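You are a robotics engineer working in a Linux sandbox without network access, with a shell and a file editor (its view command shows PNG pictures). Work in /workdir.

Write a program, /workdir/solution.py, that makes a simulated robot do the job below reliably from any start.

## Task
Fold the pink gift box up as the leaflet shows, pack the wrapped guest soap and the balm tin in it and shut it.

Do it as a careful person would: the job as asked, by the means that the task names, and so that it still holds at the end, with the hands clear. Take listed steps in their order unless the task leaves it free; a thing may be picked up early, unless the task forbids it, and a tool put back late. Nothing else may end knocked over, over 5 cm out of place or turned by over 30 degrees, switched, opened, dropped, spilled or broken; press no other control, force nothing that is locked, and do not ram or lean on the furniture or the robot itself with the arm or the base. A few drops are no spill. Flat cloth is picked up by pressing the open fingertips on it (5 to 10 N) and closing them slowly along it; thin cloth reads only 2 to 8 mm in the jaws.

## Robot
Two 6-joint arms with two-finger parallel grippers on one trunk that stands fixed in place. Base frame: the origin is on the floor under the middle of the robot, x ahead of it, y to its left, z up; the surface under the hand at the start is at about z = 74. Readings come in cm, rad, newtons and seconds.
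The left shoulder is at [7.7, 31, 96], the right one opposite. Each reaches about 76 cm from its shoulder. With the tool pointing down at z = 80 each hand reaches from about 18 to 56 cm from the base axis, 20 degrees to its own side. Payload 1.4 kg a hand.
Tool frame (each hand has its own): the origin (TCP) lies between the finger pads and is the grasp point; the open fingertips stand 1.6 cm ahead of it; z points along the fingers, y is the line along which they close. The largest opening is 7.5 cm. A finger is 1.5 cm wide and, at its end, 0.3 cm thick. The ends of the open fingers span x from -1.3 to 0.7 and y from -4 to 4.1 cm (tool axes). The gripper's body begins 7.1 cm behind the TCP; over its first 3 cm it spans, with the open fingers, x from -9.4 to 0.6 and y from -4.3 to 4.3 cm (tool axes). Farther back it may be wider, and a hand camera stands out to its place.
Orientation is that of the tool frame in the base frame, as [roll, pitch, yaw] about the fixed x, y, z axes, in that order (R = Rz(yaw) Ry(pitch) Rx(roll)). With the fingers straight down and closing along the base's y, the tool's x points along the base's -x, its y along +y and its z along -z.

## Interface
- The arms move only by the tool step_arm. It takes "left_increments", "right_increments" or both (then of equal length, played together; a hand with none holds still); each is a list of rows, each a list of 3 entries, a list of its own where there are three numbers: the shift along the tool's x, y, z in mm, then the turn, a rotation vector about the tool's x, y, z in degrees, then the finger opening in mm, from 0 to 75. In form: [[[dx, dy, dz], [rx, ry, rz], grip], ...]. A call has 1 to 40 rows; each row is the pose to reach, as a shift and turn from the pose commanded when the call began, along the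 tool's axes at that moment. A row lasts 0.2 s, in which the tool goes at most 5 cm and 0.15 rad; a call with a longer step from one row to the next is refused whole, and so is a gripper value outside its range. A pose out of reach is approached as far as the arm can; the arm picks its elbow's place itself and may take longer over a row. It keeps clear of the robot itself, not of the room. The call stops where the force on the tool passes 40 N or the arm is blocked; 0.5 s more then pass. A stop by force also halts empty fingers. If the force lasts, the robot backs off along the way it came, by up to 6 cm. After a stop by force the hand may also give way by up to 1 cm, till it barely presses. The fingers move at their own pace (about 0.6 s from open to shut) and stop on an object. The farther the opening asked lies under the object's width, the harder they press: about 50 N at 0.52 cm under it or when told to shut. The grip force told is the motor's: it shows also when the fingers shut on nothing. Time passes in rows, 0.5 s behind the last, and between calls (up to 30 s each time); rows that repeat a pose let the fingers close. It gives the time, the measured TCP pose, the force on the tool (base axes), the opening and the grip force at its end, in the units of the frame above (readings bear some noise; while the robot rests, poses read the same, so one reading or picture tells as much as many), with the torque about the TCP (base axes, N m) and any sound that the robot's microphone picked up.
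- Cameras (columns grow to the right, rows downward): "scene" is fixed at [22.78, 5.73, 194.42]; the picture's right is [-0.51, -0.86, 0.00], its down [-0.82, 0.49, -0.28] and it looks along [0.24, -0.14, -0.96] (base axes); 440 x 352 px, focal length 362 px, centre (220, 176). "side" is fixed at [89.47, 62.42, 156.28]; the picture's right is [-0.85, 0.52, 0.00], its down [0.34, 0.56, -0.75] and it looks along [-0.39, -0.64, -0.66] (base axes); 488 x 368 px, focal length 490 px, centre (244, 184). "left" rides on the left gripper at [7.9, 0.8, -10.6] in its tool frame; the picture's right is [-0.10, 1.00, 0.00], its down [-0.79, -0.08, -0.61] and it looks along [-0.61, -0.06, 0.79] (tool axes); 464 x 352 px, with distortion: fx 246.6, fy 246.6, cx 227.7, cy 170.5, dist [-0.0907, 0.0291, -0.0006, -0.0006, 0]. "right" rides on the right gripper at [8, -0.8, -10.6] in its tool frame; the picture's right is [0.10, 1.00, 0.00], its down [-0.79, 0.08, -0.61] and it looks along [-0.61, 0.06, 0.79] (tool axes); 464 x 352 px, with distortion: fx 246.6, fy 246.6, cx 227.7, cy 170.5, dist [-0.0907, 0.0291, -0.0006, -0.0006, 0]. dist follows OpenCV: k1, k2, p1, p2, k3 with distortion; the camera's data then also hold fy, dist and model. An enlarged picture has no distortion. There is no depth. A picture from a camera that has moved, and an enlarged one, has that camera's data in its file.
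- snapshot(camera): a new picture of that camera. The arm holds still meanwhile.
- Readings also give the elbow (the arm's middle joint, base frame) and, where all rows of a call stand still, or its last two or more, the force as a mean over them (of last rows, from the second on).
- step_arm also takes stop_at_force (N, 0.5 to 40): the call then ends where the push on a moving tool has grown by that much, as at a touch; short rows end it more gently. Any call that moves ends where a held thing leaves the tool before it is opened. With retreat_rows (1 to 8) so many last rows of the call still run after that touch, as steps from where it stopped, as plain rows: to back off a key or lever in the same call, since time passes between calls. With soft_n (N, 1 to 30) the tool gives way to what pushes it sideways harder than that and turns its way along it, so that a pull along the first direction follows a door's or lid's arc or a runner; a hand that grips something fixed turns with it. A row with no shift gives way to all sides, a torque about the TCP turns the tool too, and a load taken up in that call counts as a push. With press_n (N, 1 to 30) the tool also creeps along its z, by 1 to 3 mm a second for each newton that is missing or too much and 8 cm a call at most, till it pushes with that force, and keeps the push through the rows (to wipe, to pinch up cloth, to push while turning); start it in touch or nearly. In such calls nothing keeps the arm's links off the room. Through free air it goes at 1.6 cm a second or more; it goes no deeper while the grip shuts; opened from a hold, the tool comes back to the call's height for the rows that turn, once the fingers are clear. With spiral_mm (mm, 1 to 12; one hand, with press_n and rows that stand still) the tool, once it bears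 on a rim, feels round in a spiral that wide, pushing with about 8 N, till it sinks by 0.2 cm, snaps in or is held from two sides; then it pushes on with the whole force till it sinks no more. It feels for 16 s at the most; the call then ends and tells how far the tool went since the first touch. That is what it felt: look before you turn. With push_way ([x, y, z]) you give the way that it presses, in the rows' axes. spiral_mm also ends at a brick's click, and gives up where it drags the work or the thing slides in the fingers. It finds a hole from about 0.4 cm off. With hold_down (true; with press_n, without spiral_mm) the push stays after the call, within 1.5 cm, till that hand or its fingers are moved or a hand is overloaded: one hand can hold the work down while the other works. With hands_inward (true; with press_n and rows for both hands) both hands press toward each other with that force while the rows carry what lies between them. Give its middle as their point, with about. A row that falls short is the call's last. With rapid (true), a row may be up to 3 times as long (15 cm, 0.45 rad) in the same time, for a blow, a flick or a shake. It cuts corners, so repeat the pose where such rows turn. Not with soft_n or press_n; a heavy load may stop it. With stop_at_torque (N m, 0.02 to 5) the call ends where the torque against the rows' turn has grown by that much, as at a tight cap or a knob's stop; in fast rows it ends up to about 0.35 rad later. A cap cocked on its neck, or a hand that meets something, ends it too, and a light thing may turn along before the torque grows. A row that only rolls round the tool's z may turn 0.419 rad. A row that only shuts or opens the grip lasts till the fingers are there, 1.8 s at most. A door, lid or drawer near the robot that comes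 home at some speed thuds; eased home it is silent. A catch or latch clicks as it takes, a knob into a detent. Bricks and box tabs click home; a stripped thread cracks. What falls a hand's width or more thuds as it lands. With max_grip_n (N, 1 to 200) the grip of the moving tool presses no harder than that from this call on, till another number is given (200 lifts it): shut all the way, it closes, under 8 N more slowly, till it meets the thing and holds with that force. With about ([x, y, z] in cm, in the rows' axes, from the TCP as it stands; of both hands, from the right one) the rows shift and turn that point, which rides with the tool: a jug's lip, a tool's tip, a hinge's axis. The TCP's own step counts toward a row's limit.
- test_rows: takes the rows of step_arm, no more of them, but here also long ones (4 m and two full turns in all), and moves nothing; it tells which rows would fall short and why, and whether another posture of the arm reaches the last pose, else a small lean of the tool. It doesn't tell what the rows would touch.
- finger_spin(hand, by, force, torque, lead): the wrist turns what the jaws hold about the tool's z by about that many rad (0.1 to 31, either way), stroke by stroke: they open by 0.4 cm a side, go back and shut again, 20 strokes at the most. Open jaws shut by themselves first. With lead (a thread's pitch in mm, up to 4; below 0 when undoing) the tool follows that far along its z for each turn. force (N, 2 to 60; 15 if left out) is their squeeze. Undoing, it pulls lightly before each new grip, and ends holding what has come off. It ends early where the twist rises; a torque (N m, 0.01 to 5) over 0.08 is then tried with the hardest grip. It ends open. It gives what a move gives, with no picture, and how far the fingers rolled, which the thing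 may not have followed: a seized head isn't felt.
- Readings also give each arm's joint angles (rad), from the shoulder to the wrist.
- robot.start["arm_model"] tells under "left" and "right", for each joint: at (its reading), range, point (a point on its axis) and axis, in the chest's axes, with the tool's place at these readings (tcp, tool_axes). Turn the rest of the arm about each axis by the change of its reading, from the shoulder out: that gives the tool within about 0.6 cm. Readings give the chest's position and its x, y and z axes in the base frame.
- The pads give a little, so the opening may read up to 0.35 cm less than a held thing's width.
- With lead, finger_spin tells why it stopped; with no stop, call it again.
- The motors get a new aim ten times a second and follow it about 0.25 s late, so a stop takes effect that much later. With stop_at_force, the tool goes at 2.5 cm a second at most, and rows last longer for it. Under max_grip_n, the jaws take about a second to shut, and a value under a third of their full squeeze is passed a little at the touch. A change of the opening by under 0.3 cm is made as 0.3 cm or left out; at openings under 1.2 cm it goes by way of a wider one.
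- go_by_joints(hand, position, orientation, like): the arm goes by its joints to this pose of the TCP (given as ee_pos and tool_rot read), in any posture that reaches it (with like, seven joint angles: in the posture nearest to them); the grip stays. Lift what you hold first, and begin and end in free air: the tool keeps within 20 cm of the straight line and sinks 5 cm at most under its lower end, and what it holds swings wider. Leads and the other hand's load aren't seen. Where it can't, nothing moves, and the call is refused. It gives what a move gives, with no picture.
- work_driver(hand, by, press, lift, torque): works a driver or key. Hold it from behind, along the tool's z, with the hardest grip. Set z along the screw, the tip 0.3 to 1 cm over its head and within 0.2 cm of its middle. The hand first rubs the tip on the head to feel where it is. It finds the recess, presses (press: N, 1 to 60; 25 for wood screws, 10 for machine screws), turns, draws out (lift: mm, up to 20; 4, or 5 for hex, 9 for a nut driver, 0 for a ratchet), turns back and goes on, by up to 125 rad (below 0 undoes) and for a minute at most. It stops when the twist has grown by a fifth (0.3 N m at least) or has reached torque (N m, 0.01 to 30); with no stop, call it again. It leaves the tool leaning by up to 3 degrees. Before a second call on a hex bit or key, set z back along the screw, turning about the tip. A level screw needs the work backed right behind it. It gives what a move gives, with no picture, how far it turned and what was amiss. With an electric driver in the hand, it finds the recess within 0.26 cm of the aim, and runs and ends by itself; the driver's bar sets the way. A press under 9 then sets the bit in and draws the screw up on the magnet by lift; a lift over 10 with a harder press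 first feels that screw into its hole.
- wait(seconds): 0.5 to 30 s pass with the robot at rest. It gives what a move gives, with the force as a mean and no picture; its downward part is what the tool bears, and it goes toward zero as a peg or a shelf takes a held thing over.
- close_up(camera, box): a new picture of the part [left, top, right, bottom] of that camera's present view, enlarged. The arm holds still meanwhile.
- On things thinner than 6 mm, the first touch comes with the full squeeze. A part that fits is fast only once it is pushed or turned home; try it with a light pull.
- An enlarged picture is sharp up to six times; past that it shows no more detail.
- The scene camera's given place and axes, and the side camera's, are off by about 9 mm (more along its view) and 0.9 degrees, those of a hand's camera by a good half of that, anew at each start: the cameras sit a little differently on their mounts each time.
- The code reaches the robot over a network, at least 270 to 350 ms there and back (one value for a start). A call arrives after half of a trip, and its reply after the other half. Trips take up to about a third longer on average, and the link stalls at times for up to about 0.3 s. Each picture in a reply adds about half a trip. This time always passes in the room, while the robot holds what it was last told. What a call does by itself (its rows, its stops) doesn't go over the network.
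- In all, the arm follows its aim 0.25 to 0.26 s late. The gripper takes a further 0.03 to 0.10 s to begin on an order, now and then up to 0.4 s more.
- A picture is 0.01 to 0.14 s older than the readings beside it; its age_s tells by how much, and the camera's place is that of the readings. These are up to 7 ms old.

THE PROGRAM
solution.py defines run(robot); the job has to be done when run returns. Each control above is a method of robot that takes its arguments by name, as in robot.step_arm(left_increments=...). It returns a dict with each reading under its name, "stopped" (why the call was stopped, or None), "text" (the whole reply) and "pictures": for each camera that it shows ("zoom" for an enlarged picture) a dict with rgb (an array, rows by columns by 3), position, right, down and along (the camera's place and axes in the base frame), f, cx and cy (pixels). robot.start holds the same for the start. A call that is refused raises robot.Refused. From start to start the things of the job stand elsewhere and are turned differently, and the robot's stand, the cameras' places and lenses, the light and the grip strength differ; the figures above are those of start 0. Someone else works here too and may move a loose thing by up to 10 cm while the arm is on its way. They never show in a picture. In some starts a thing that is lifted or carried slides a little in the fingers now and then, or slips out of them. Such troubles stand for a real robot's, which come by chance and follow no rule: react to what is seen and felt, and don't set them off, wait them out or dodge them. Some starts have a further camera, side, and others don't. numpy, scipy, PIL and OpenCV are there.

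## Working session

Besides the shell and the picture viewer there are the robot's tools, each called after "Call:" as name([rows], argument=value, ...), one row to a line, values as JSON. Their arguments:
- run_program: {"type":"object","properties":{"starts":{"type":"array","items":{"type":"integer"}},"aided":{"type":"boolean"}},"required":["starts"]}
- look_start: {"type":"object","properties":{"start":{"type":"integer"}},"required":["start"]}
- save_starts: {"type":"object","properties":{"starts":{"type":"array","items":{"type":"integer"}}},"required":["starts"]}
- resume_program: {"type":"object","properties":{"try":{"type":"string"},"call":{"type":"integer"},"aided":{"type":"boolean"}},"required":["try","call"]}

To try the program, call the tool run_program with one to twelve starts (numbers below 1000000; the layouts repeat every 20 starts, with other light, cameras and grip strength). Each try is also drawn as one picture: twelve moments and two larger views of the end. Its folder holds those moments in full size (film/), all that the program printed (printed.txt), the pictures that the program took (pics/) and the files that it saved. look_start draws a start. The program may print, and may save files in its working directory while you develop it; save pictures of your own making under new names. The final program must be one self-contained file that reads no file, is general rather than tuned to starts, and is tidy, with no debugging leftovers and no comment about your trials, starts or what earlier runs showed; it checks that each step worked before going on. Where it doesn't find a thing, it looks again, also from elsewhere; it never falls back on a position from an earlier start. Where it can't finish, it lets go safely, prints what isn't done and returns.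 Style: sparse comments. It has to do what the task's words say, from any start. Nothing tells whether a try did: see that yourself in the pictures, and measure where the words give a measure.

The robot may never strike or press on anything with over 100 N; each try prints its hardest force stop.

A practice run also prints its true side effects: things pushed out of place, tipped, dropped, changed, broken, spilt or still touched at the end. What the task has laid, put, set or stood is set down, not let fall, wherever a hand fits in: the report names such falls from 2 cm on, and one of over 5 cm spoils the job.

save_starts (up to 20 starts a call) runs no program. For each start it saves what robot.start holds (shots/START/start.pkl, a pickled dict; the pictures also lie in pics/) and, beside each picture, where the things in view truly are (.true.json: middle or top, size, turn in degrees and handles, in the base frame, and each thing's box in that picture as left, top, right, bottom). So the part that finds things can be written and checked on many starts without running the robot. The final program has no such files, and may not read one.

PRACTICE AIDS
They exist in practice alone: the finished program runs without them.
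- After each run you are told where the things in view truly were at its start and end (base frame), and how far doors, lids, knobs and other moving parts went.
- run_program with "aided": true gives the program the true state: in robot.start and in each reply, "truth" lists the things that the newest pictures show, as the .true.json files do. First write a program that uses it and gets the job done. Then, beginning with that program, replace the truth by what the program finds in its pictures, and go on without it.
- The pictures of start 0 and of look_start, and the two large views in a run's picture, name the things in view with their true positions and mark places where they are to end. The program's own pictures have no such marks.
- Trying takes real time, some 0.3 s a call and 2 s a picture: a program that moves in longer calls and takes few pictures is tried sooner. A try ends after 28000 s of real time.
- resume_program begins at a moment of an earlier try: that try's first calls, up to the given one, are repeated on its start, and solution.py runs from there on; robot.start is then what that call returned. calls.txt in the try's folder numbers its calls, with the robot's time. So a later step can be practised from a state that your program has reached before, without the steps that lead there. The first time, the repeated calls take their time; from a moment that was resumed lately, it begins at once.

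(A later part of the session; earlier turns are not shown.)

View /workdir/v/a.png

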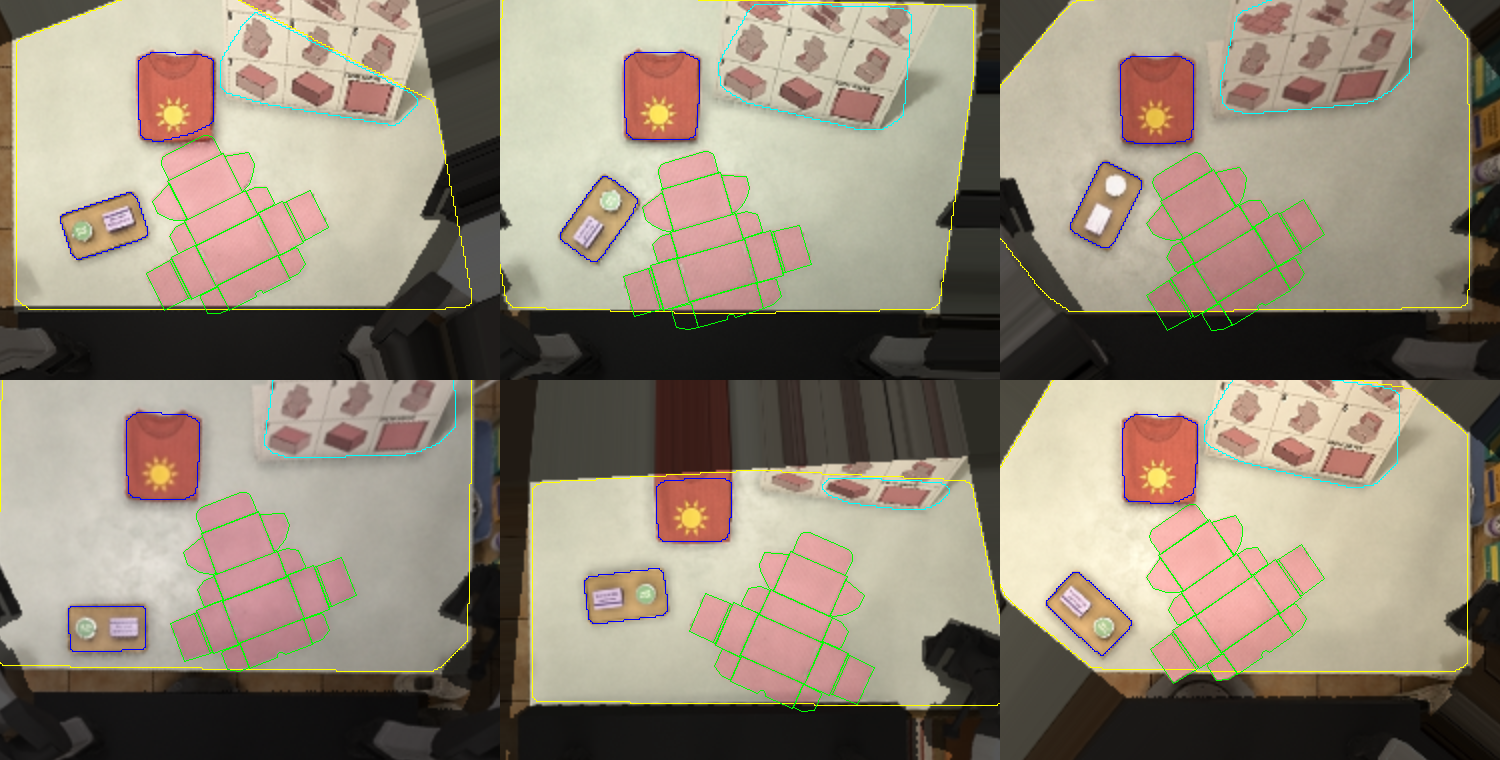

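```bash
cd /workdir; cat src/55_plan.py; cat src/10_geom.py | sed -n '1,90p' | grep -n "def \|^[A-Z]"
```

```text
# ---------------------------------------------------------------- choosing hand poses
# Each kind of room is scored so that 1 is ample and 0 is none.

UP = np.array([0, 0, 1.0])
TURNS = np.array([rz(azimuth) @ ry(-tilt) @ rz(spin - azimuth) @ DOWN
                  for tilt, n in ((0, 1), (12, 6), (24, 12), (36, 16), (48, 20), (60, 24), (72, 24))
                  for azimuth in np.arange(n) * 360 / n for spin in range(0, 360, 18)])


def any_turn(point):
    poses = np.tile(shift(*point), (len(TURNS), 1, 1))
    poses[:, :3, :3] = TURNS
    return poses


def card_gap(points, state):
    columns = np.ascontiguousarray(points.reshape(-1, 3).T, np.float32)
    square = np.full(columns.shape[1], np.inf, np.float32)
    for T, (normals, limits) in zip(inv(panel_frames(state)), BOUNDS):
        planes = np.float32(np.r_[T[2:3], normals @ T[:2] - limits[:, None] * T[3]])
        beyond = planes[:, :3] @ columns + planes[:, 3:]
        square = np.minimum(square, beyond[0] ** 2 + beyond[1:].max(0).clip(0) ** 2)
    return np.sqrt(square).reshape(points.shape[:-1]) - CARD / 2


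def block_gap(points, block):
    middle, half = block.mean(0), np.ptp(block, axis=0) / 2
    return np.sqrt(sum((abs(points[..., i] - middle[i]) - half[i]).clip(0) ** 2 for i in range(3)))


def robot_room(arm, poses, grip, others):
    """The room that each pose leaves to the joints' limits, to the robot's trunk and to other things."""
    centres, radii = arm.balls(poses, grip)
    mirrored = np.concatenate([centres[:, :-4, :1], abs(centres[:, :-4, 1:2]), centres[:, :-4, 2:]], -1)
    trunk = np.min([block_gap(mirrored, block) for block in (TRUNK, SHOULDER, MAST)], 0) - radii[:-4]
    things = np.full(len(poses), 2.0)
    if others is not None:
        sizes = np.ceil(others[:, 3] / 0.5) * 0.5
        distance = np.min([cKDTree(others[sizes == size, :3]).query(centres, distance_upper_bound=size + 10)[0] - size
                           for size in np.unique(sizes)], 0)
        things = np.minimum(((distance - radii).min(1) - 0.5) / 2.5, 2)
    things = np.minimum(things, (arm.table.gap(centres) - radii).min(1) / 2)
    return np.array([arm.joints(poses)[1] / 0.25, (trunk.min(1) - 0.5) / 3, things])


def rooms(arm, poses, grip, states, others=None, spare=0.0, force=0 * UP):
    """As robot_room, and also the room to the card and the table."""
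    room = robot_room(arm, arm.told(poses, force, 0 * UP), grip, others)
    if norm(force) > 1:
        room = np.minimum(room, robot_room(arm, poses, grip, others))
        room[0] = np.minimum(room[0], (0.36 - arm.give(arm.joints(poses)[0], force, 0 * UP)[1]) / 0.1)
    centres, radii = arm.balls(poses, grip)
    hand = hand_balls(grip)
    behind = np.r_[-hand[:, 2], [20] * (len(radii) - len(hand))]
    gap = np.min([centres[..., 2] - TABLE] + [card_gap(centres, state) for state in states], 0) - radii
    card = (gap + 0.3 * (spare == 0)) / (np.clip(0.15 * behind, 0.2, 1.5) + spare)
    return np.r_[room, [card[:, (behind > 1.2) | (spare > 0)].min(1)]]


def strain(room):
    return np.exp(-3 * np.clip(room, -3, 1.3)).sum(0)


class Way:
    """A stage of a motion: the poses that would do, the box's states meanwhile, the opening and the pushes.

    The hand may turn so far from the stage before; with no turn it keeps its place in the list of poses."""

    def __init__(self, poses, states, grip=0.0, pushes=(), turn=28.0, extra=0.0):
        self.poses, self.states, self.grip, self.pushes, self.turn = np.array(poses), states, grip, pushes, turn
        self.force = sum((force for force, _ in pushes), 0 * UP)
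        self.extra = extra + 0.01 * norm(np.cross(self.poses[:, :3, 2], self.force), axis=1)

    def step(self, T):
        step = Step(T, self.grip)
        for force, point in self.pushes:
            step = step.push(force, T[:3, 3] if point is None else point)
        return step


def choose(arm, ways, others=None, count=None):
    """The steps through the ways that leave the most room, and those rooms; the others stay for so many ways."""
    stages = []
    for way in ways:
        room = arm.joints(way.poses)[1]
        keep = (room > 0.03) | (len(room) < 100) | (room == room.max())
        poses, spare = way.poses[keep], 0.6 * (not stages and len(ways) > 1)
        others = None if len(stages) == count else others
        room = rooms(arm, poses, way.grip, way.states, others, spare, way.force)
        total, link = strain(room) + way.extra[keep], None
        if stages:
            before, _, so_far, _ = stages[-1]
            trace = before[:, :3, :3].reshape(-1, 9) @ poses[:, :3, :3].reshape(-1, 9).T
            angle = np.degrees(np.arccos(np.clip((trace - 1) / 2, -1, 1)))
            sums = so_far[:, None] + 0.003 * angle + 0.1 * np.maximum(angle - way.turn, 0) ** 2
            if not way.turn:
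                sums = so_far[:, None] + 1e6 * (1 - np.eye(len(poses)))
            total, link = total + sums.min(0), sums.argmin(0)
        stages.append((poses, room, total, link))
    i, steps, report = np.argmin(total), [], []
    for way, (poses, room, _, link) in zip(ways[::-1], stages[::-1]):
        steps.insert(0, way.step(poses[i]))
        report.insert(0, room[:, i])
        i = None if link is None else link[i]
    return steps, np.array(report)


def varied(way, T):
    """The way with a pose turned a little about the fingertips in many ways."""
    poses = np.tile(T, (250, 1, 1))
    poses[1:, :3, :3] = rmat(np.random.default_rng(0).normal(0, 0.11, (249, 3))) @ T[:3, :3]
    return Way(poses, way.states, way.grip, way.pushes)


def swept(arm, steps):
    """The balls of an arm at all these steps, thinned out."""
    balls = []
    for step in steps:
        centres, radii = arm.balls(np.array([step.pose, arm.told(step.pose, step.force, step.torque)]), step.grip)
        balls += [np.c_[c, radii] for c in centres]
    balls = np.concatenate(balls)
    return balls[np.unique(np.round(balls / (1.5, 1.5, 1.5, 0.7)), axis=0, return_index=True)[1]]


def crossings(paths, grip, state):
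    """Whether the fingers pass through the card anywhere along each of these rows of poses."""
    balls = hand_balls(grip)
    points, crossed = spread(paths, balls[balls[:, 2] > -6, :3]), np.zeros(len(paths), bool)
    for T, (normals, limits) in zip(panel_frames(state), BOUNDS):
        local = (points - T[:3, 3]) @ T[:3, :3]
        a, b = local[:, :-1], local[:, 1:]
        at = np.nonzero(a[..., 2] * b[..., 2] < 0)
        met = a[at] + (b[at] - a[at]) * (a[at][:, 2] / (a[at][:, 2] - b[at][:, 2]))[:, None]
        crossed[at[0][(met[:, :2] @ normals.T - limits).max(1) < 0.4]] = True
    return crossed


def way_out(arm, T, grip, state, others):
    """Poses that lead from T into open air on a few straight lines, with the most room."""
    best = [(0.0, [T])]
    for length in 2, 3, 5:
        if rooms(arm, best[0][1][-1][None], grip, [state], others, 4.0)[2:].min() > 0.9:
            break
        paths = []
        for _, (*_, end) in best:
            moves = np.r_[BALL[BALL[:, 2] >= 0], [-end[:3, 2]], 0.6 * BALL[BALL[:, 2] >= 0] - end[:3, 2]]
            moves *= length / norm(moves, axis=1)[:, None]
            shares = np.linspace(0, 1, 4)
            for turn in np.r_[[0 * UP], 0.05 * length * np.array([np.cross(UP, end[:3, 2])])]:
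                paths += [[pose(R @ end[:3, :3], end[:3, 3] + t * move) for t, R in zip(shares, rmat(np.outer(shares, turn)))]
                          for move in moves]
        paths = np.array(paths)
        room = rooms(arm, paths[:, 1:].reshape(-1, 4, 4), grip, [state], others, length / 3)
        cost = (strain(room) + 3 * (room[0] < 0.15) + 30 * np.clip(0.2 - room[3], 0, 0.5)).reshape(-1, 3) @ (1, 1, 2)
        cost += 20 * crossings(paths, grip, state) - 0.01 * (paths[:, -1, :3, 3] - T[:3, 3]) @ (UP - T[:3, 2])
        cost += np.repeat([cost for cost, _ in best], len(paths) // len(best))
        best = [(cost[i], best[i * len(best) // len(paths)][1] + [paths[i, -1]]) for i in np.argsort(cost)[:5]]
    return best[0][1]


def route(arm, start, goal, grip, state, others):
    """Poses that lead through the air from one step to another."""
    leave, arrive = (way_out(arm, step.pose, step.grip, state, others) for step in (start, goal))
    qa, qb = arm.joints(leave[-1])[0], arm.joints(arrive[-1])[0]
    t = np.linspace(0, 1, 17)[1:-1, None]
    random, bends, best = np.random.default_rng(0), np.zeros((1, 2, 6)), None
    for scatter in (0.5, 0.4, 0.25, 0.15, 0.1):
        qs = qa + t * (qb - qa) + bends[:, :1] * np.sin(np.pi * t) + bends[:, 1:] * np.sin(2 * np.pi * t)
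        poses = arm.chain(np.clip(qs, arm.range[:, 0] + 0.15, arm.range[:, 1] - 0.15).reshape(-1, 6))[0] @ TIP
        room = rooms(arm, poses, grip, [state], others, 1.5)
        room, poses = room.reshape(4, len(bends), -1), poses.reshape(len(bends), -1, 4, 4)
        room[0] *= 3
        room[3, crossings(poses, grip, state), 0] = -0.5
        i = np.argmin(strain(room).sum(1) + 0.2 * (bends ** 2).sum((1, 2)))
        best, least = poses[i], room[1:, i].min()
        if least > 0.75:
            break
        bends = bends[i] + scatter * random.normal(size=(40, 2, 6)) * (np.arange(40) > 0)[:, None, None] * [[1], [0.4]]
    if least < 0.2:
        raise Trouble('no free way was found for the %s arm' % arm.name)
    return leave, list(best), arrive[::-1]


def watch_step(arm, points, state, others, scene_eye, heading, slope=42):
    """A step from which the hand's camera sees the points, and that leaves the scene camera's view of them free."""
    centre = (points.min(0) + points.max(0)) / 2
    ideal = 15 + 1.25 * norm(points - centre, axis=1).max()
    eye = inv(TIP) @ arm.mount
    sight = eye[:3, :3] @ (0, -sin(14), cos(14))
    miss = np.degrees(np.arccos(np.clip(TURNS @ sight @ (rz(heading) @ ry(slope))[:, 0], -1, 1)))
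    near, distances = np.argsort(miss)[:500], ideal * np.array([0.8, 1, 1.2])
    poses = np.concatenate([any_turn(centre)[near] @ shift(*-(eye[:3, 3] + d * sight)) for d in distances])
    cost = np.tile((miss[near] / 35) ** 2, 3) + np.repeat([0.2, 0, 0.15], len(near))
    keep = np.argsort(cost + 10 * np.maximum(0, 0.2 - arm.joints(poses)[1]))[:300]
    poses, cost = poses[keep], cost[keep]
    centres, radii = arm.balls(poses, 7.5)
    rays = points[::1 + len(points) // 24] - scene_eye
    rays /= norm(rays, axis=1)[:, None]
    aside = np.sum((centres - scene_eye) ** 2, -1)[..., None] - ((centres - scene_eye) @ rays.T) ** 2
    hidden = (aside < (radii[:, None] + 1.5) ** 2).any(1).mean(1)
    return Step(poses[np.argmin(cost + 3 * hidden + 4 * strain(rooms(arm, poses, 7.5, [state], others, 4.0)))], 7.5)


10:TABLE = 74.0
11:DOWN = np.diag([-1.0, 1, -1])
20:def rmat(w):
24:def rvec(R):
28:def rx(a):
32:def ry(a):
36:def rz(a):
40:def sin(a):
44:def cos(a):
48:def wrap(a):
52:def pose(R=np.eye(3), p=(0, 0, 0)):
58:def shift(x=0, y=0, z=0):
62:def nudge(x):
66:def twist(T):
70:def about(point, R):
74:def apply(T, points):
78:def spread(poses, points):
82:def blend(A, B, t):
87:def cuboid(xs, ys, zs):
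```

```bash
cd /workdir; cat src/80_steps.py
```

```text
# ---------------------------------------------------------------- the job

STATIONS = {'back': (39, -15, -100), 'front': (41, -13, -62), 'sides': (38, -21, 0), 'gifts': (36, -6, 0), 'lid': (40, -14, 0)}
SIDE_PARTS = ('outer', 'top', 'inner', 'front ear', 'back ear')


def far_spots(k):
    return floor_spots((-2, 0), (-2 * k, -5 * k))


def far_grips(k):
    return -k * np.array([2, 4, 6])


class Job(Bench):
    def __init__(self, rig, blank, table):
        super().__init__(rig, blank, table)
        self.done, self.tries = set(), Counter()
        self.gifts = {gift.name: gift for gift in (Gift('tin', (5, 5, 1.8), (-0.3, -3.9), range(0, 360, 20)),
                                                   Gift('soap', (7, 4.5, 2), (-0.3, 2.9), (0, 180)))}

    def loose(self):
        locked = [side for side in 'LR' if 'top' + side in self.done]
        fast = ['front', 'back'] * bool(locked) + [part + side for part in SIDE_PARTS for side in locked]
        return [name for name in NAMES[1:] if name not in fast]

    def next_step(self):
        """The first step that the box still needs, as a method and what it works on."""
        s = self.state
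        if max(s[name] for name in NAMES if 'ear' in name) < 40:
            for wall in 'back', 'front':
                if s[wall] > 72:
                    self.done.add(wall)
                if s[wall] < 25:
                    return self.raise_wall, wall
                if s[wall] < 55 or wall not in self.done:
                    return self.crease_wall, wall
        for side in 'LR':
            for ear in 'front ear' + side, 'back ear' + side:
                if s[ear] < 68 and s['outer' + side] < 25:
                    return self.fold_ear, ear
        for side in 'LR':
            if s['outer' + side] < 25:
                return self.raise_side, 'outer' + side
            if s['top' + side] + s['inner' + side] < 150:
                return self.roll_side, 'inner' + side
            if 'top' + side not in self.done:
                return (self.lock_side, 'top' + side) if 'inner' + side in self.done else (self.pinch_side, 'inner' + side)
        for name in self.gifts:
            if name not in self.done:
                return self.pack, name
        if s['lid'] < 30:
            for wing in 'wingL', 'wingR':
                if s[wing] < 78:
                    return self.fold_wing, wing
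            return self.lower_lid, 'lid'
        if s['tuck'] < 38:
            return self.crease_tuck, 'tuck'
        if s['lid'] < 68:
            return self.tuck_in, 'tuck'
        if s['lid'] < 88 or 'lid' not in self.done:
            return self.press_lid, 'lid'

    def run(self):
        while self.next_step():
            step, name = self.next_step()
            self.tries[step.__name__, name] += 1
            if self.tries[step.__name__, name] > (9 if name in self.gifts else 5):
                raise Trouble('%s (%s) did not work' % (step.__name__.replace('_', ' '), name))
            try:
                step(name)
            except Trouble as trouble:
                print('Trying again, as', trouble)
                self.back_off()
            self.observe()

    def remaining(self):
        parts = {'folding': {'topL', 'topR'} <= self.done, **{'packing the ' + name: name in self.done for name in self.gifts}, 'shutting the lid': False}
        return ', '.join(part for part, done in parts.items() if not done)

    def withdraw(self):
        """Takes both hands clear of the box."""
        for _ in range(2):
            try:
                return self.rest(*self.rig.arms)
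            except Trouble:
                self.back_off()

    def ready(self, task, station):
        """Moves the box where a task has room; returns the task."""
        self.bring(lambda state: [task(state)], STATIONS[station])
        return task(self.state)

    def wall_tasks(self, state, name):
        """The tasks that raise the back or the front wall and crease it."""
        state = {**state, 'back': min(state['back'], 80)}
        k = 1 if state['yaw'] < 0 else -1
        worker, v, near, clear = {
            'back': (self.right, 0, floor_spots((0, -2, -3.5), (0,)), floor_spots((-3.2, -3.9), (-4, -1, 2))),
            'front': (self.hand(k), 2.5 * k, floor_spots((-2, 0, 2), (-2 * k, -3.5 * k)), floor_spots((1, 2.5), (-2 * k, -4 * k)))}[name]
        over, flat = wall_ways({**state, name: state[name] if state[name] > 25 else 45}, name, 1.2 * v)
        return [Task(worker, raise_ways(state, name, v), near), Task(worker, over + flat, clear, len(over), 13)][int(state[name] > 25):]

    def raise_wall(self, name):
        self.bring(lambda state: self.wall_tasks(state, name), STATIONS[name])
        self.work(self.wall_tasks(self.state, name)[0], **{name: 45})

    def raise_side(self, name):
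        k = side_of(name)
        self.work(self.ready(lambda s: Task(self.hand(k), raise_ways(s, name), far_spots(k)), 'sides'), **{name: 45})

    def crease_wall(self, name):
        """Presses a raised wall nearly flat, so that it stays upright."""
        task = self.ready(lambda state: self.wall_tasks(state, name)[-1], name)
        steps = self.begin(task)
        self.expect(**{name: 141})
        self.follow(task.worker, steps[:task.held - 1], feel=True)
        self.let_go()
        self.rest(self.rig.other(task.worker))
        self.follow(task.worker, steps[task.held - 1:task.held])
        if name == 'back' and self.state['lid'] > -3:
            self.lean_lid(self.rig.other(task.worker))
        self.expect(**{name: 88})
        self.follow(task.worker, steps[task.held:])

    def lean_lid(self, arm):
        self.expect(back=150)
        steps, _ = choose(arm, lean_ways(self.state, 0), self.in_the_way(arm))
        self.go(arm, steps[0])
        self.expect(lid=-6)
        self.follow(arm, steps[1:])
        self.rest(arm)

    def fold_ear(self, name):
        k = side_of(name)
        self.work(self.ready(lambda s: Task(self.hand(k), ear_ways(s, name), far_spots(k)), 'sides'), True, **{name: 82})

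    def roll_side(self, name):
        """Rolls a raised side over its ears and eases its tabs into the slots; the first side needs the walls stood up."""
        k, first = side_of(name), not self.done & {'topL', 'topR'}

        def task(state):
            before = upright_ways({**state, 'front': 90}, k) if first else []
            return Task(self.hand(k), before + roll_ways({**state, 'front': 90, 'back': 90}, k), far_grips(k), force=14)

        task = self.ready(task, 'sides')
        worker, steps = task.worker, self.begin(task)
        if first:
            count = len(upright_ways(self.state, k)) - 1
            self.follow(worker, steps[:count], 0.6)
            self.expect(front=90, back=90)
            self.go(worker, steps[count])
            steps = steps[count + 1:]
        self.expect(**{part + name[-1]: 90 for part in SIDE_PARTS})
        self.follow(worker, steps, 0.6)
        self.squeeze(worker, steps[-1].pose, name)

    def squeeze(self, arm, T, name):
        """Pinches a rolled wall shut, eases off and draws it down, so that its tabs go into the slots."""
        self.rig.heard, shut = '', 0
        for _ in range(7):
            self.rig.play({arm: [Step(T, 0)] * 6}, max_grip_n=200)
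            self.rig.play({arm: [Step(T, 0, -3 * UP)] * 5}, max_grip_n=10)
            if arm.squeeze > 20:
                self.rig.play({arm: [Step(T, 0)] * 2 + [Step(T, 1.3)] * 3}, max_grip_n=200)
                continue
            shut += arm.width < 1.05
            for force in (5, 8, 11) if shut else (5,):
                if 'click' not in self.rig.heard:
                    self.rig.play({arm: [Step(T, 0, -force * UP)] * 5}, max_grip_n=4)
            if shut > 2 or 'click' in self.rig.heard:
                break
        self.rig.play({arm: [Step(T, 0, -4 * UP), *[Step(T, 2.8, -4 * UP)] * 3]}, max_grip_n=200)
        self.done |= {name, 'tabs' + name[-1]} if 'click' in self.rig.heard else {name}
        self.must({arm: [Step(shift(z=7) @ T)]})
        self.let_go()

    def pinch_side(self, name):
        k = side_of(name)
        task = self.ready(lambda s: Task(self.hand(k), [astride(s, k, 2.8, 7), astride(s, k, 2.8)], far_grips(k), force=14), 'sides')
        steps = self.begin(task)
        self.follow(task.worker, steps, 1.0)
        self.squeeze(task.worker, steps[-1].pose, name)

    def lock_side(self, name):
        """Presses a rolled wall down till its tabs click home."""
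        k = side_of(name)
        worker = self.hand(k)
        (press,), _ = choose(worker, [strip_way(self.state, k)], self.in_the_way(worker))
        self.go(worker, Step(shift(z=1.5) @ press.pose, 0))
        self.confirm()
        self.rig.heard = ''
        self.must({worker: [Step(press.pose)]}, pace=0.7)
        for share in 0.2, 0.4, 0.55, 0.7, 0.85, 1.0:
            if not self.rig.move({worker: [Step(press.pose, 0, share * press.force)]}):
                break
            if norm((worker.now() - press.pose)[:3, 3]) > 1.8:
                raise Trouble('the finger slid off the wall')
        if 'click' in self.rig.heard or 'tabs' + name[-1] in self.done:
            self.done.add(name)
            self.expect(front=90, back=90, **{part + name[-1]: 90 for part in SIDE_PARTS})
        self.done.discard('inner' + name[-1])
        self.must({worker: [Step(press.pose), Step(shift(z=3) @ press.pose)]})

    def grip_costs(self, arm, poses, gift, rises):
        """For each grip and turn, the strain of the hand at these poses and so far above them."""
        grip, states, each = gift.size[1] + 1, [self.state, {**self.state, 'lid': self.state['lid'] + 3}], poses.reshape(-1, 4, 4)
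        room = [rooms(arm, shift(z=rise) @ each, grip, states) for rise in rises]
        room[0][2] = room[-1][2]
        cost = strain(np.min(room, 0))
        for other in self.gifts.values():
            if other is not gift and other.pose is not None:
                tips = spread(inv(other.pose) @ each, cuboid((0,), (-grip / 2, grip / 2), (0,)))
                cost += np.clip(1.6 - (abs(tips) - other.size / 2)[..., :2].max(-1).min(-1), 0, 1.6) ** 2
        return cost.reshape(poses.shape[:2])

    def spot(self, gift, views, centre, reach, cell=0.25):
        """Updates the poses of the gifts that the views show near the centre; tells whether this gift is among them."""
        for some in [views] + [[view] for view in views if len(views) > 1]:
            found = {one: one.find(some, np.r_[centre[:2], TABLE + 0.4], reach, cell) for one in self.gifts.values()}
            sure = [one for one, (score, T) in found.items()
                    if score > 0.58 and all(score >= rival or norm((P - T)[:3, 3]) > 3.5 for rival, P in found.values())]
            if gift in sure:
                for one in sure:
                    one.pose = found[one][1]
                return True
        return False

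    def search(self, gift):
        """Looks for a gift where it last was, then on the tray, on the way to the box and all round the box."""
        box = box_axes(self.state)[:3, 3]
        places = [gift.pose[:3, 3]] if gift.pose is not None else []
        places += self.table.trays + [(tray + box) / 2 for tray in self.table.trays] + [box + (0, v, 0) for v in (20, 0, -15)]
        for centre in places:
            inside = norm(centre - box) < 8
            self.watch(self.left, centre + cuboid((-9, 9), (-9, 9), (0,)), self.state['yaw'] - 30 if inside else 0, 65)
            if self.spot(gift, [self.rig.look_down(centre, 44), self.rig.look(self.left)], centre, 8 if inside else 18):
                return
            self.rest(self.right)
        raise Trouble('the %s was not found' % gift.name)

    def stowed(self, gift):
        """Whether a gift lies about in its berth, clear of where the wings and the tuck will come."""
        u, v, _ = apply(inv(box_axes(self.state)) @ gift.pose, gift.outline).T
        astray = abs(v.mean() - gift.berth[1]) > 0.4 + 0.7 * self.tries['pack', gift.name]
        return -4.8 < u.min() and u.max() < 6 and abs(v).max() < 7.2 and not astray

    def pack(self, name):
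        """Takes a gift from where it lies and sets it down in the box; then sees that all packed so far lies right."""
        gift = self.gifts[name]
        self.search(gift)
        self.transfer(gift, self.approach(gift))
        packed = [gift] + [other for other in self.gifts.values() if other.name in self.done]
        self.observe()
        for one in packed:
            self.done.discard(one.name)
            self.search(one)
            if self.stowed(one):
                self.done.add(one.name)

    def opening(self, gift):
        return gift.size[1] + 1.3 if in_box(self.state, gift.pose) else 7.2

    def approach(self, gift):
        """Brings the box into reach and a hand over a gift; returns that hand's arm."""
        costs = {arm: GRIP_COST + self.grip_costs(arm, gift.picks(), gift, (0, 5)).min(1) for arm in self.rig.arms}
        arm = min(costs, key=lambda arm: costs[arm].min() - 0.2 * arm.side)
        good = costs[arm] < costs[arm].min() + 0.6
        if not in_box(self.state, gift.pose):
            self.bring(lambda s: [Task(arm, [Way(gift.places(s)[good].reshape(-1, 4, 4), [s], gift.size[1] + 1)])], STATIONS['gifts'])
        self.rest(self.rig.other(arm))
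        for _ in range(4):
            before = gift.pose[:3, 3]
            self.go(arm, Step(shift(z=6) @ self.trip(arm, gift)[0], self.opening(gift)))
            if not self.spot(gift, [self.rig.look(arm)], before, 6, 0.15):
                self.search(gift)
            elif norm(gift.pose[:3, 3] - before) < 1.5:
                return arm
        raise Trouble('the %s did not stay in sight' % gift.name)

    def transfer(self, gift, arm):
        def bear(poses, pace):
            self.must({arm: [Step(T) for T in poses]}, pace=pace, hold=2, max_grip_n=30)
            if abs(arm.width - gift.size[1]) > 0.6:
                raise Trouble('the %s was not held' % gift.name)

        self.has_moved(1.2)
        pick, path, place = self.trip(arm, gift)
        berth = inv(box_axes(self.state)) @ place
        above = Step(shift(z=3.5) @ pick, self.opening(gift))
        self.must({arm: [above]}, free=True)
        self.settle(arm, [], above)
        self.must({arm: [Step(pick)]}, pace=0.8, hold=2)
        try:
            self.must({arm: [Step(pick, 0)]}, hold=5, max_grip_n=30)
            bear([pick], 1.0)
            bear(path[:1], 0.9)
            if self.has_moved(1.2):
                path = ferry(pick, box_axes(self.state) @ berth, self.state)
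            bear(path[1:], 2.5)
            self.has_moved(1.8)
            place = box_axes(self.state) @ berth
            bear([shift(z=(path[-1] - place)[2, 3]) @ place, shift(z=-0.4) @ place], 0.9)
            gift.pose = box_axes(self.state) @ shift(*gift.berth, CARD)
            self.must({arm: [Step(shift(z=-0.2) @ place, gift.size[1] + 0.9)]}, hold=4)
        finally:
            self.rig.play({arm: [arm.step]}, max_grip_n=200)
        self.must({arm: [Step(shift(z=9) @ place)]}, pace=1.2)

    def trip(self, arm, gift):
        """The hand's pose to pick a gift, its poses on the way to the box and its pose to set the gift down."""
        picks, places = gift.picks(), gift.places(self.state)
        first, last = self.grip_costs(arm, picks, gift, (0, 5)), self.grip_costs(arm, places, gift, (0, 4, 9))
        roll = abs(arm.joints(picks)[0][:, :, None, 5] - arm.joints(places)[0][:, None, :, 5])
        cost, options = GRIP_COST[:, None, None] + first[:, :, None] + last[:, None] + 0.05 * roll ** 2, []
        for g, i, j in zip(*np.unravel_index(np.argsort(cost, axis=None)[:25], cost.shape)):
            path = ferry(picks[g, i], places[g, j], self.state)
            room = rooms(arm, path, gift.size[1], [self.state], self.in_the_way(arm))
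            options.append((cost[g, i, j] + strain(room.min(1)), (picks[g, i], path, places[g, j])))
        return min(options, key=lambda option: option[0])[1]

    def wing_tasks(self, state, name):
        """The tasks that turn a wing part of the way and push it home."""
        k, turned = side_of(name), state[name] > 38
        ways = [twist_ways(state, name), wing_ways(state if turned else {**state, name: 50}, name)][int(turned):]
        return [Task(self.hand(k), some, k * np.array([-7, -5, -2.5, 0])) for some in ways]

    def fold_wing(self, name):
        self.bring(lambda state: self.wing_tasks(state, name), STATIONS['lid'])
        task, *more = self.wing_tasks(self.state, name)
        if not more:
            return self.work(task, True, **{name: 90})
        down, *steps = self.begin(task)
        self.follow(task.worker, [down])
        self.must({task.worker: [Step(down.pose, 0)]}, hold=4)
        if not 0.1 < task.worker.width < 0.6:
            raise Trouble('the wing was not gripped')
        self.expect(**{name: 50})
        self.follow(task.worker, steps)
        self.let_go()

    def closing(self, state):
        """The three tasks that shut the lid."""
        return [Task(self.right, ways, rim_spots(1), force=22) for ways in (
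            lower_ways(state, 3), tuck_ways({**state, 'lid': 48}, 4), tuck_in_ways({**state, 'lid': 46, 'tuck': 53}, 3))]

    def lower_lid(self, _):
        self.bring(self.closing, STATIONS['lid'])
        self.work(self.closing(self.state)[0], True, lid=48, wingL=90, wingR=90)

    def crease_tuck(self, _):
        self.work(Task(self.right, tuck_ways(self.state, 4), rim_spots(1), force=22), True, lid=46, tuck=53)

    def tuck_in(self, _):
        """Guides the tuck in; the holding hand leaves before the lid can catch it."""
        steps = self.begin(Task(self.right, tuck_in_ways(self.state, 3), rim_spots(1), force=22))
        self.expect(lid=91, tuck=88)
        self.follow(self.right, steps[:-5])
        self.let_go()
        self.follow(self.right, steps[-5:])

    def press_lid(self, name):
        steps, _ = choose(self.right, lid_ways(self.state), self.in_the_way(self.right))
        self.go(self.right, steps[0])
        self.confirm()
        self.expect(lid=91, tuck=88)
        self.follow(self.right, steps[1:])
        self.done.add(name)
```

```bash
cd /workdir; ./lg.py '091:16' - 230; ./lg.py '091:8' - 230; cat runs/091_start{16,8,10,11,15}/printed.txt | grep -v "^$" | cut -c1-200
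```

```text
== 091_start16
cal x=36.3 y=-4.5 yaw=34.8 gauge [-0.66 -0.01 0 0 0 -0] n 49 raise_wall back drag [39 -15 -100]  => x=37.9 y=-18.8 yaw=-5.0 [n64]
drag [39 -15 -100]  => x=35.9 y=-21.8 yaw=-47.7 [n80]
drag [39 -15 -100]  => x=36.7 y=-21.1 yaw=-68.9 [n94]
drag [39 -15 -100]  => x=37.7 y=-15.1 yaw=-97.3 [n108]
r1.0/2.2 ~96>42 lag0.8  => back=42 lid=7 [n148]
crease_wall back r1.2/0.7 ~138>138 lag0.7 142 lag0.7 ~146/6>147/-8 lag0.6 ~154>90 lag1.1  => back=90 lid=-7 tuck=-1 beL=-24 beR=-24 x=38.0 y=-13.3 [n193]
raise_wall front drag [41 -13 -62] [196]>> right hand OOR: row 28 (row 28: meets the other arm; short by 1.8 cm and 0.035 rad) !! back off  => [n208]
raise_wall front drag [41 -13 -62] [211]>> right hand OOR: row 24 (row 24: meets the other arm; short by 1.3 cm and 0.052 rad) [212]>> right hand OOR: row 37 (row 37: meets the other arm; short by 3.1 cm and 0.035 rad) [212]>> t => [n223]
raise_wall front drag [41 -13 -62] [227]>> right hand OOR: row 24 (row 24: meets the other arm; short by 1.7 cm and 0.07 rad) [228]>> right hand OOR: row 37 (row 37: meets the other arm; short by 0.4 cm and 0.0 rad) !! back off  => [n238]
raise_wall front drag [41 -13 -62] [241]>> right hand OOR: row 24 (row 24: meets the other arm; short by 1.7 cm and 0.07 rad) [242]>> right hand OOR: row 27 (row 27: meets the other arm; short by 3.1 cm and 0.052 rad)  => back=83 x=40.5 y=-12.8 yaw=-60.8 [n255]
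r0.5/0.9 ~92>45 lag1.1  => front=45 [n296]
crease_wall front r1.0/1.0 ~136>136 lag1.3 141 lag1.2 ~144>85 lag1.2  => front=85 feL=-4 feR=-4 x=41.8 y=-15.6 yaw=-64.7 [n329]
fold_ear front earL carry [38 -21 0]  => back=80 x=38.3 y=-20.7 yaw=0.1 [n343]
r1.1/1.2 ~162>85 lag1.4  => front=73 feL=84 [n371]
fold_ear back earL carry [36 -21 0]  => front=85 x=37.3 y=-21.1 [n390]
r0.7/0.4 ~172>94 lag0.9  => back=76 beL=92 [n420]
fold_ear front earR r0.9/1.0 ~159>87 lag0.5  => front=74 feR=82 [n450]
fold_ear back earR carry [36 -15 0]  => front=85 x=36.4 y=-15.7 [n466]
r0.7/0.3 ~170>97 lag0.7  => front=83 back=66 beR=89 [n498]
raise_side outerL r1.7/1.4 ~92>45 lag0.7  => oL=45 [n540]
roll_side innerL carry [42 -18 12]  => front=85 back=70 x=41.8 y=-18.1 yaw=11.5 [n555]
r0.3/0.6 ~44/1/1>44/1/1 lag0.7 ~90/83/84>90/83/84 lag1.8 [590]>> heard: click, click  => front=89 back=91 feL=90 beL=90 oL=90 tL=82 iL=98 x=42.2 [n602]
lock_side topL  => tL=93 iL=86 [n622]
raise_side outerR carry [38 -21 0]  => x=38.6 y=-20.9 yaw=0.9 [n639]
r0.8/0.6 ~90>45 lag1.2  => feR=85 oR=44 tR=6 [n682]
roll_side innerR r1.0/0.8 ~90/82/86>90/82/86 lag1.0 [707]>> heard: click, click  => feR=90 oR=90 tR=80 iR=99 x=38.9 [n717]
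lock_side topR  => tR=90 iR=89 [n735]
pack tin spot [0.1 0.1] carry [36 -6 0]  => x=36.3 y=-7.1 [n756]
spot [0.1 0.1]  => lid=-8 [n781]
spot [0 0.1]  => [n791]
pack soap spot [0.1 -0] spot [0.2 0.1]  => [n819]
spot [-0.1 -0] spot [-0.1 0.1]  => [n833]
fold_wing wingL r0.8/1.9 0 lag0.1 ~103>52 lag0.7  => lid=-7 wL=52 [n860]
fold_wing wingL r2.0/1.4 ~172>92 lag0.6  => lid=-8 wL=90 [n890]
fold_wing wingR r0.6/1.7 0 lag0.2 ~103>52 lag0.4  => wR=52 [n917]
fold_wing wingR r1.7/1.3 ~169>93 lag0.5  => wR=88 [n945]
lower_lid lid r0.8/0.8 ~83/4>45/2 lag0.6  => back=91 lid=45 tuck=2 [n971]
crease_tuck tuck r1.3/1.0 ~78/81>49/53 lag0.9 err1001 wR+15  => back=89 lid=49 tuck=53 [n1001]
tuck_in tuck r0.9/1.9 ~63/121>69/101 lag1.3 91/88 92/88 92/88 92/88 92/88 lag2.2 err1032 wR+16  => lid=92 tuck=88 x=36.7 [n1032]
press_lid lid ~92/88>92/88 lag0.7 err1048 wR+16  => [n1048]
 => 
== 091_start8
cal x=27.2 yaw=16.3 gauge [-0.19 -0.46 0 0 0 -0.01] n 45 raise_wall back drag [39 -15 -100]  => x=30.5 y=-15.3 yaw=-9.8 [n59]
drag [39 -15 -100]  => x=34.8 y=-20.2 yaw=-52.1 [n75]
drag [39 -15 -100]  => x=36.5 y=-14.7 yaw=-87.3 [n90]
r0.9/1.9 ~98>43 lag1.0  => back=43 lid=4 [n131]
crease_wall back drag [39 -15 -100]  => back=39 x=38.8 yaw=-102.8 [n146]
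r1.2/0.1 ~136>136 lag0.6 142 lag0.6 ~146/4>147/-8 lag0.7 ~154>90 lag1.1  => back=90 lid=-8 tuck=-1 beL=-24 beR=-24 x=39.4 y=-12.9 [n191]
raise_wall front drag [41 -13 -62] [194]>> right hand OOR: row 25 (row 25: meets the other arm; short by 0.8 cm and 0.035 rad) [195]>> right hand OOR: row 18 (row 18: meets the other arm; short by 3.0 cm and 0.105 rad) !! back o => [n206]
raise_wall front drag [41 -13 -62]  => back=83 x=40.8 y=-13.5 yaw=-66.8 [n221]
r0.5/0.9 ~92>45 lag1.7  => front=45 [n262]
crease_wall front r1.4/0.8 ~136>136 lag0.9 141 lag0.9 ~143>84 lag1.1  => front=84 back=81 feL=-2 feR=-2 x=42.0 y=-16.6 yaw=-71.6 [n294]
fold_ear front earL carry [38 -21 0] err310 front-5  => back=79 x=38.8 y=-20.7 yaw=-0.3 [n310]
r0.8/1.2 ~18>12 lag2.3  => feL=6 x=40.7 y=-22.0 yaw=-15.4 [n337]
fold_ear front earL r1.6/0.9 ~172>90 lag1.8  => front=72 feL=90 [n364]
fold_ear back earL carry [36 -21 0]  => front=84 x=36.9 y=-21.0 yaw=0.5 [n382]
r0.8/0.5 ~53>30 lag3.8  => back=90 beL=27 x=34.2 yaw=17.2 [n413]
fold_ear back earL r1.3/0.6 ~172>96 lag1.1  => back=76 beL=92 [n441]
fold_ear front earR r0.9/1.1 ~162>85 lag0.6  => front=76 feR=84 [n467]
fold_ear back earR carry [36 -15 0]  => front=85 x=36.0 y=-15.0 yaw=0.2 [n484]
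r0.7/0.3 ~172>98 lag0.8  => back=66 beR=91 [n513]
raise_side outerL r1.5/1.3 ~92>45 lag0.8  => oL=45 tL=3 [n555]
roll_side innerL r0.6/0.2 ~45/3/1>45/3/1 lag0.6 ~90/98/62>90/98/62 [585]>> stopped in row 2 (left hand): the held thing left the tool 90/69/109 lag1.6 [591]>> heard: click, click  => front=89 back=91 beL=90 oL=90 tL=80 iL=99 [n601]
lock_side topL  => tL=90 iL=89 [n619]
raise_side outerR carry [38 -21 0]  => x=38.3 y=-20.6 [n636]
r0.8/0.6 ~90>45 lag1.0  => feR=86 oR=44 tR=6 [n677]
roll_side innerR r1.0/0.8 ~90/79/89>90/79/89 lag1.0 [698]>> heard: click, click  => feR=90 oR=90 tR=81 iR=98 [n710]
lock_side topR  => tR=91 iR=89 [n729]
pack tin spot [0.2 -0.1] carry [36 -6 0]  => x=36.3 y=-6.7 [n751]
spot [0.2 -0.1]  => [n775]
spot [-0.2 0.1]  => [n784]
pack soap spot [0 -0.2] spot [0.3 -0.3]  => [n814]
spot [0 -0.1] spot [-0.2 0.1]  => [n826]
fold_wing wingL r0.9/1.9 0 lag0.2 ~104>52 lag0.5  => wL=52 [n852]
fold_wing wingL r1.9/1.4 ~166>93 lag0.7  => lid=-9 wL=86 [n878]
fold_wing wingR r0.5/1.7 0 lag0.2 ~103>52 lag0.4  => wR=52 [n906]
fold_wing wingR r1.7/1.3 ~170>94 lag0.6  => wR=88 [n934]
lower_lid lid r0.9/0.8 ~84/4>47/2 lag0.4  => back=91 lid=46 tuck=2 wL=88 [n960]
crease_tuck tuck r1.2/1.1 ~69/87>49/52 lag0.7  => back=89 lid=49 tuck=52 [n990]
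tuck_in tuck r0.9/1.7 ~69/112>74/99 lag0.8 76/98 92/88 92/88 92/88 92/88 lag1.9 err1019 x+0.4  => front=86 lid=92 tuck=88 x=32.1 yaw=2.6 [n1019]
press_lid lid ~92/88>92/88 lag0.6  => front=89 [n1035]
 => 
Trying again, as no free way was found for the right arm
Trying again, as no free way was found for the right arm
Trying again, as no free way was found for the right arm
DONE None t=2427 n=1052 cpu=376 {('raise_wall', 'front'): 4, ('fold_wing', 'wingL'): 2, ('fold_wing', 'wingR'): 2}
Trying again, as no free way was found for the right arm
DONE None t=2360 n=1039 cpu=348 {('raise_wall', 'front'): 2, ('fold_ear', 'front earL'): 2, ('fold_ear', 'back earL'): 2, ('fold_wing', 'wingL'): 2, ('fold_wing', 'wingR'): 2}
Trying again, as a move was cut short
DONE None t=2368 n=1041 cpu=309 {('fold_ear', 'front earL'): 2, ('fold_ear', 'back earL'): 2, ('pack', 'soap'): 2, ('fold_wing', 'wingL'): 2, ('fold_wing', 'wingR'): 2}
Trying again, as the tin was not held
DONE None t=2236 n=989 cpu=263 {('fold_ear', 'front earL'): 2, ('pack', 'tin'): 2, ('fold_wing', 'wingL'): 2, ('fold_wing', 'wingR'): 2}
Trying again, as the box has moved
DONE None t=2287 n=968 cpu=426 {('raise_wall', 'front'): 2, ('fold_wing', 'wingL'): 2, ('fold_wing', 'wingR'): 2}
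```

```bash
cd /workdir; export OMP_NUM_THREADS=1 OPENBLAS_NUM_THREADS=1; cat t58.py; sed -n '1,140p' src/60_moves.py
```

```text
# t58.py RUN_start n_end name : pushes in the true panel frame
exec(open('t55.py').read().split("if __name__")[0])
cks=lambda r:[int(f[-8:-4]) for f in sorted(glob.glob(f'runs/{r}/ck_*.pkl'))]
def show2(r,n,name):
    a=max(c for c in cks(r) if c<n); job=resume(FakeRobot(S0),r+'/ck_%04d.pkl'%a); k=side_of(name); w=job.hand(k)
    task=Task(w,ear_ways(job.state,name),far_spots(k)) if 'ear' in name else wing(k)(job); steps=job.plan(task)[0]
    G=job.rig.robot.T['gauge']['T']; tr=trace(r); par=PANELS[name][0]
    calls=[l.split() for l in open(f'runs/{r}/calls.txt')]; ns=[m for m in range(a,n) if m in tr]
    # the follow calls: last run of consecutive step_arm calls that is long enough
    runs=[]
    for m in ns:
        if runs and runs[-1][-1]==m-1: runs[-1].append(m)
        else: runs.append([m])
    run=max(runs,key=len); run=run[-len(steps)-1:-1] if len(run)>len(steps) else run
    print(r,n,name,'believed',par,round(job.state[par]))
    for m,s in list(zip(run,steps))[1:-3]:
        st,pos=tr[m]; tip=pos[w.name]+s.pose[:3,3]-(w.told(s.pose,0*UP,0*UP)@inv(TIP))[:3,3]
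        F=inv(G@panel_frames(st)[NAMES.index(name)]); print('  %s%.0f %.0f yaw%.0f'%(par[0],st[par],st[name],st['yaw']),apply(F,tip).round(1),'z',(F[:3,:3]@s.pose[:3,2]).round(1),'x',(F[:3,:3]@s.pose[:3,0]).round(1),'lag',(inv(box_axes(job.state))[:3,:3]@(s.pose[:3,3]-tip)).round(1))
a=sys.argv[1:]
for i in range(0,len(a),3): show2(a[i],int(a[i+1]),a[i+2].replace('_',' '))
# ---------------------------------------------------------------- the moves that fold a crease

MOMENT = {'front': 29, 'back': 29, 'lid': 26, 'tuck': 25, 'ear': 11, 'wing': 17, 'outer': 20, 'top': 18, 'inner': 18}


def moment(name):
    """The moment in N cm that keeps a crease folding."""
    return MOMENT[name.split()[-1].rstrip('LR')]


def rest_after(angle):
    """Where a crease comes to rest that has been folded this far."""
    return np.interp(angle, (15, 26, 45, 110, 126, 142, 153, 180), (0, 6, 18, 53, 63, 79, 92, 120))


def on_panel(state, name, u, v):
    """Axes on a panel's outer face, with z pointing through the card."""
    return panel_frames(state)[NAMES.index(name)] @ shift(u, v, -CARD / 2)


def poke(state, name, uv, force=0.0, off=0.0, down=0.0):
    """A way that puts the shut fingertips on a panel's outer face, or so far off it; down bends the push downward."""
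    T = on_panel(state, name, *uv)
    point, push = apply(T, (0, 0, -0.3 - off)), T[:3, 2] - down * UP
    return Way(any_turn(point), [state], 0, [(force * push / (push @ T[:3, 2]), point)])


def reloading(now, angle):
    """The share of the full moment that it takes to bring a crease from its rest to this angle."""
    return min(1, 0.1 + (angle - now) / (15 + 0.75 * abs(now)))


def push_ways(state, name, top, course):
    """Pushes a standing flap so far and lets it come back.

    The course's rows give for an angle the spot to push on, the sway of the panel that bears the flap and the push's rise."""
    parent, pivot, axis, _ = PANELS[name]
    now, rest, course = state[name], rest_after(top), np.transpose(course)

    def way(angle, load=0.0, off=0.0):
        u, v, sway, rise = (np.interp(angle, course[0], values) for values in course[1:])
        lever = abs(axis[0] * (v - pivot[1]) - axis[1] * (u - pivot[0]))
        folds = {**state, name: angle, parent: state[parent] + load * sway}
        way = poke(folds, name, (u, side_of(name) * v), load * moment(name) / lever, off, -rise)
        if parent == 'back':
            way.states += [{**folds, 'lid': state['lid'] + 2 * (wall - folds[parent])} for wall in (state[parent], 93)]
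        return way

    angles = [a for a in (0, 25, 50, 75, 100, 120, 140, 158) if now + 5 < a < top - 10] + [top]
    ways = [way(now, off=1.2), way(now)] + [way(a, reloading(now, a)) for a in angles]
    return ways + [way(rest + t * (top - rest), t) for t in (0.6, 0.25, 0)] + [way(rest, off=1.5)]


def ear_ways(state, name):
    if 'front' in name:
        return push_ways(state, name, 163, [(0, -7.2, 12.7, 0, 0.5), (50, -7.4, 12.45, 0, 0.5), (100, -7.5, 12.3, 0, 0)])
    sway = min(10, 91 - state['back'])
    return push_ways(state, name, 175, [(60, 8.6, 12.3, sway, 0.25), (90, 8.4, 12.3, sway - 2, 0), (140, 7.7, 12.3, -5, 0)])


def wing_ways(state, name):
    return push_ways(state, name, 174, [(50, 17.8, 11.8, 4, 0), (174, 17.5, 11.9, -6, 0)])


def twist_ways(state, name):
    """Pinches a wing from above and turns it part of the way; a push on it would bend the lid instead."""
    def way(angle, grip=0.0, off=0.0):
        folds = {**state, name: angle}
        T = on_panel(folds, name, 18.7 + off, 11.5 * side_of(name)) @ shift(z=CARD / 2)
        poses = [T @ pose(ry(-90) @ rz(90) @ ry(lean) @ rz(spin)) for lean in range(-60, 61, 10) for spin in (0, 180)]
        return Way(poses, [folds if grip else {**folds, name: -90}], grip, turn=0)

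    now = state[name]
    ways = [way(now, 3.2, 4.5), way(now, 3.2)] + [way(a) for a in (20, 45, 65, 85, 104, 78, 52) if a > now + 5]
    return ways + [way(52, 2.4), way(52, 2.4, 4.5)]


def wall_ways(state, name, v):
    """Pushes a raised wall over, presses it nearly flat on the floor and lets it come back."""
    now, back = state[name], name == 'back'

    def way(angle, torque=0.0, off=0.0):
        lever = np.interp(angle, (100, 130), (6.3, 7.2) if back else (4.8, 5.9))
        return poke({**state, name: angle}, name, ((5.65 + lever) * (1 if back else -1), v), torque / lever, off,
                    np.interp(angle, (125, 141), (0, 0.8)))

    over = [way(now, off=1.2), way(now)]
    over += [way(a, 0.9 * reloading(now, a) * moment(name)) for a in (60, 75, 90, 105, 118, 130) if a > now + 5]
    flat = [way(150, 100), way(156, 140), way(158, 165), way(150, 70)] if back else [way(148, 80), way(150, 100), way(146, 55)]
    return over + [way(141, 55)], flat + [way(138, 20), way(120, 9), way(100, 2), way(88), way(88, off=1.5)]


EDGES = {'front': ('front', (-12.45, 0), 180, 6.8, {}),
         'back': ('tuck', (29.4, 0), 0, 23.75, {'lid': 11, 'tuck': 4}),
         'outerL': ('innerL', (0, 23), 90, 14.2, {'topL': 7, 'innerL': 6}),
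         'outerR': ('innerR', (0, -23), -90, 14.2, {'topR': 7, 'innerR': 6})}


def raise_ways(state, name, v=0.0, top=100.0):
    """Gets a finger under the edge of a flap that lies on the table, lifts the flap and lets it come back."""
    panel, uv, outward, lever, give = EDGES[name]
    uv, weight, state = np.add(uv, (0, v)), moment(name) / lever, {**state, **dict.fromkeys(give, 0.0)}
    level = (on_panel({**state, name: 0}, panel, *uv) @ pose(rz(outward)))[:3, :3]

    def way(angle, out, tilts, inward=0.0, up=0.0, leans=(0,), rise=0.0):
        load, grip = max(0, up / weight), np.interp(angle, (20, 45), (7.2, 3.2))
        folds = {**state, name: angle, **{key: load * a for key, a in give.items()}}
        E = on_panel(folds, panel, *uv) @ pose(rz(outward))
        point = apply(E, (out, 0, 0.05)) + rise * UP
        turns = [(flip, lean, tilt) for flip in (-1, 1) for lean in leans for tilt in np.atleast_1d(tilts)]
        poses = [pose(level @ rx(lean) @ ry(tilt) @ rz(90 * flip) @ DOWN, point) @ shift(y=flip * grip / 2)
                 for flip, lean, tilt in turns]
        return Way(poses, [{**folds, name: angle + 4 if angle > 10 else -5}], grip,
                   [(E[:3, :3] @ (-inward, 0, up), point)], 20, [0.001 * (abs(lean) - tilt) for _, lean, tilt in turns])

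    free, some, steep = range(-40, 41, 10), (-10, 0, 10), (55,) if name == 'front' else (46, 54)
    grab, slant = 3.0 + 0.85 * weight, 4.0
    seat = [way(0, 1.5, slant), way(0, 1.5, slant, 0, -2.5), way(0, 1, slant, 2, -2.5), way(0, -0.3, slant, grab, -2.5)]
    if state[name] > 10:
        ways = [way(0, 2.5, steep, leans=some, rise=2)] + [way(0, out, steep, push, -1.5, some) for out, push in ((2, 0), (-0.4, 2.5))]
    else:
        ways = [way(0, 1.5, slant, rise=2), *seat, way(0, -0.4, 22, grab, -2), way(0, -0.4, 40, grab, -2), way(0, -0.2, 40, 0, -1),
                way(0, 1.5, 36, rise=0.4), way(0, 1.5, 20, rise=0.4), *seat]
        ways += [way(0, -0.4, tilts, grab, -2, some) for tilts in (22, 38, steep)]
    ways += [way(4, -1.2, steep, grab + 0.4 * weight, weight / 2, some)]
    rest = rest_after(top)
    for a in np.arange(20, top + 1, 20):
        ways.append(way(a, -1.8, steep if a < 30 else (38, 46, 54), 0.7 * weight * max(0, 1.3 - a / 60), weight, free))
    ways += [way((top + rest) / 2, -1.8, (38, 46, 54), 0, weight / 2, free),
             way(rest - 3, -1.8, (30, 38, 46, 54), leans=free), way(rest - 3, 1.5, (30, 38, 46, 54), leans=free)]
    ways[-1].states = ways[-2].states = [{**state, name: rest}]
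    return ways


def bearing(state, spot):
    """The way to press on a spot: on top of a wall it leans inward, lest the box tip."""
    return box_axes(state)[:3, :3] @ (0, -0.0028 * spot[1] * spot[2], -1)


def hold_way(states, spots, force):
```

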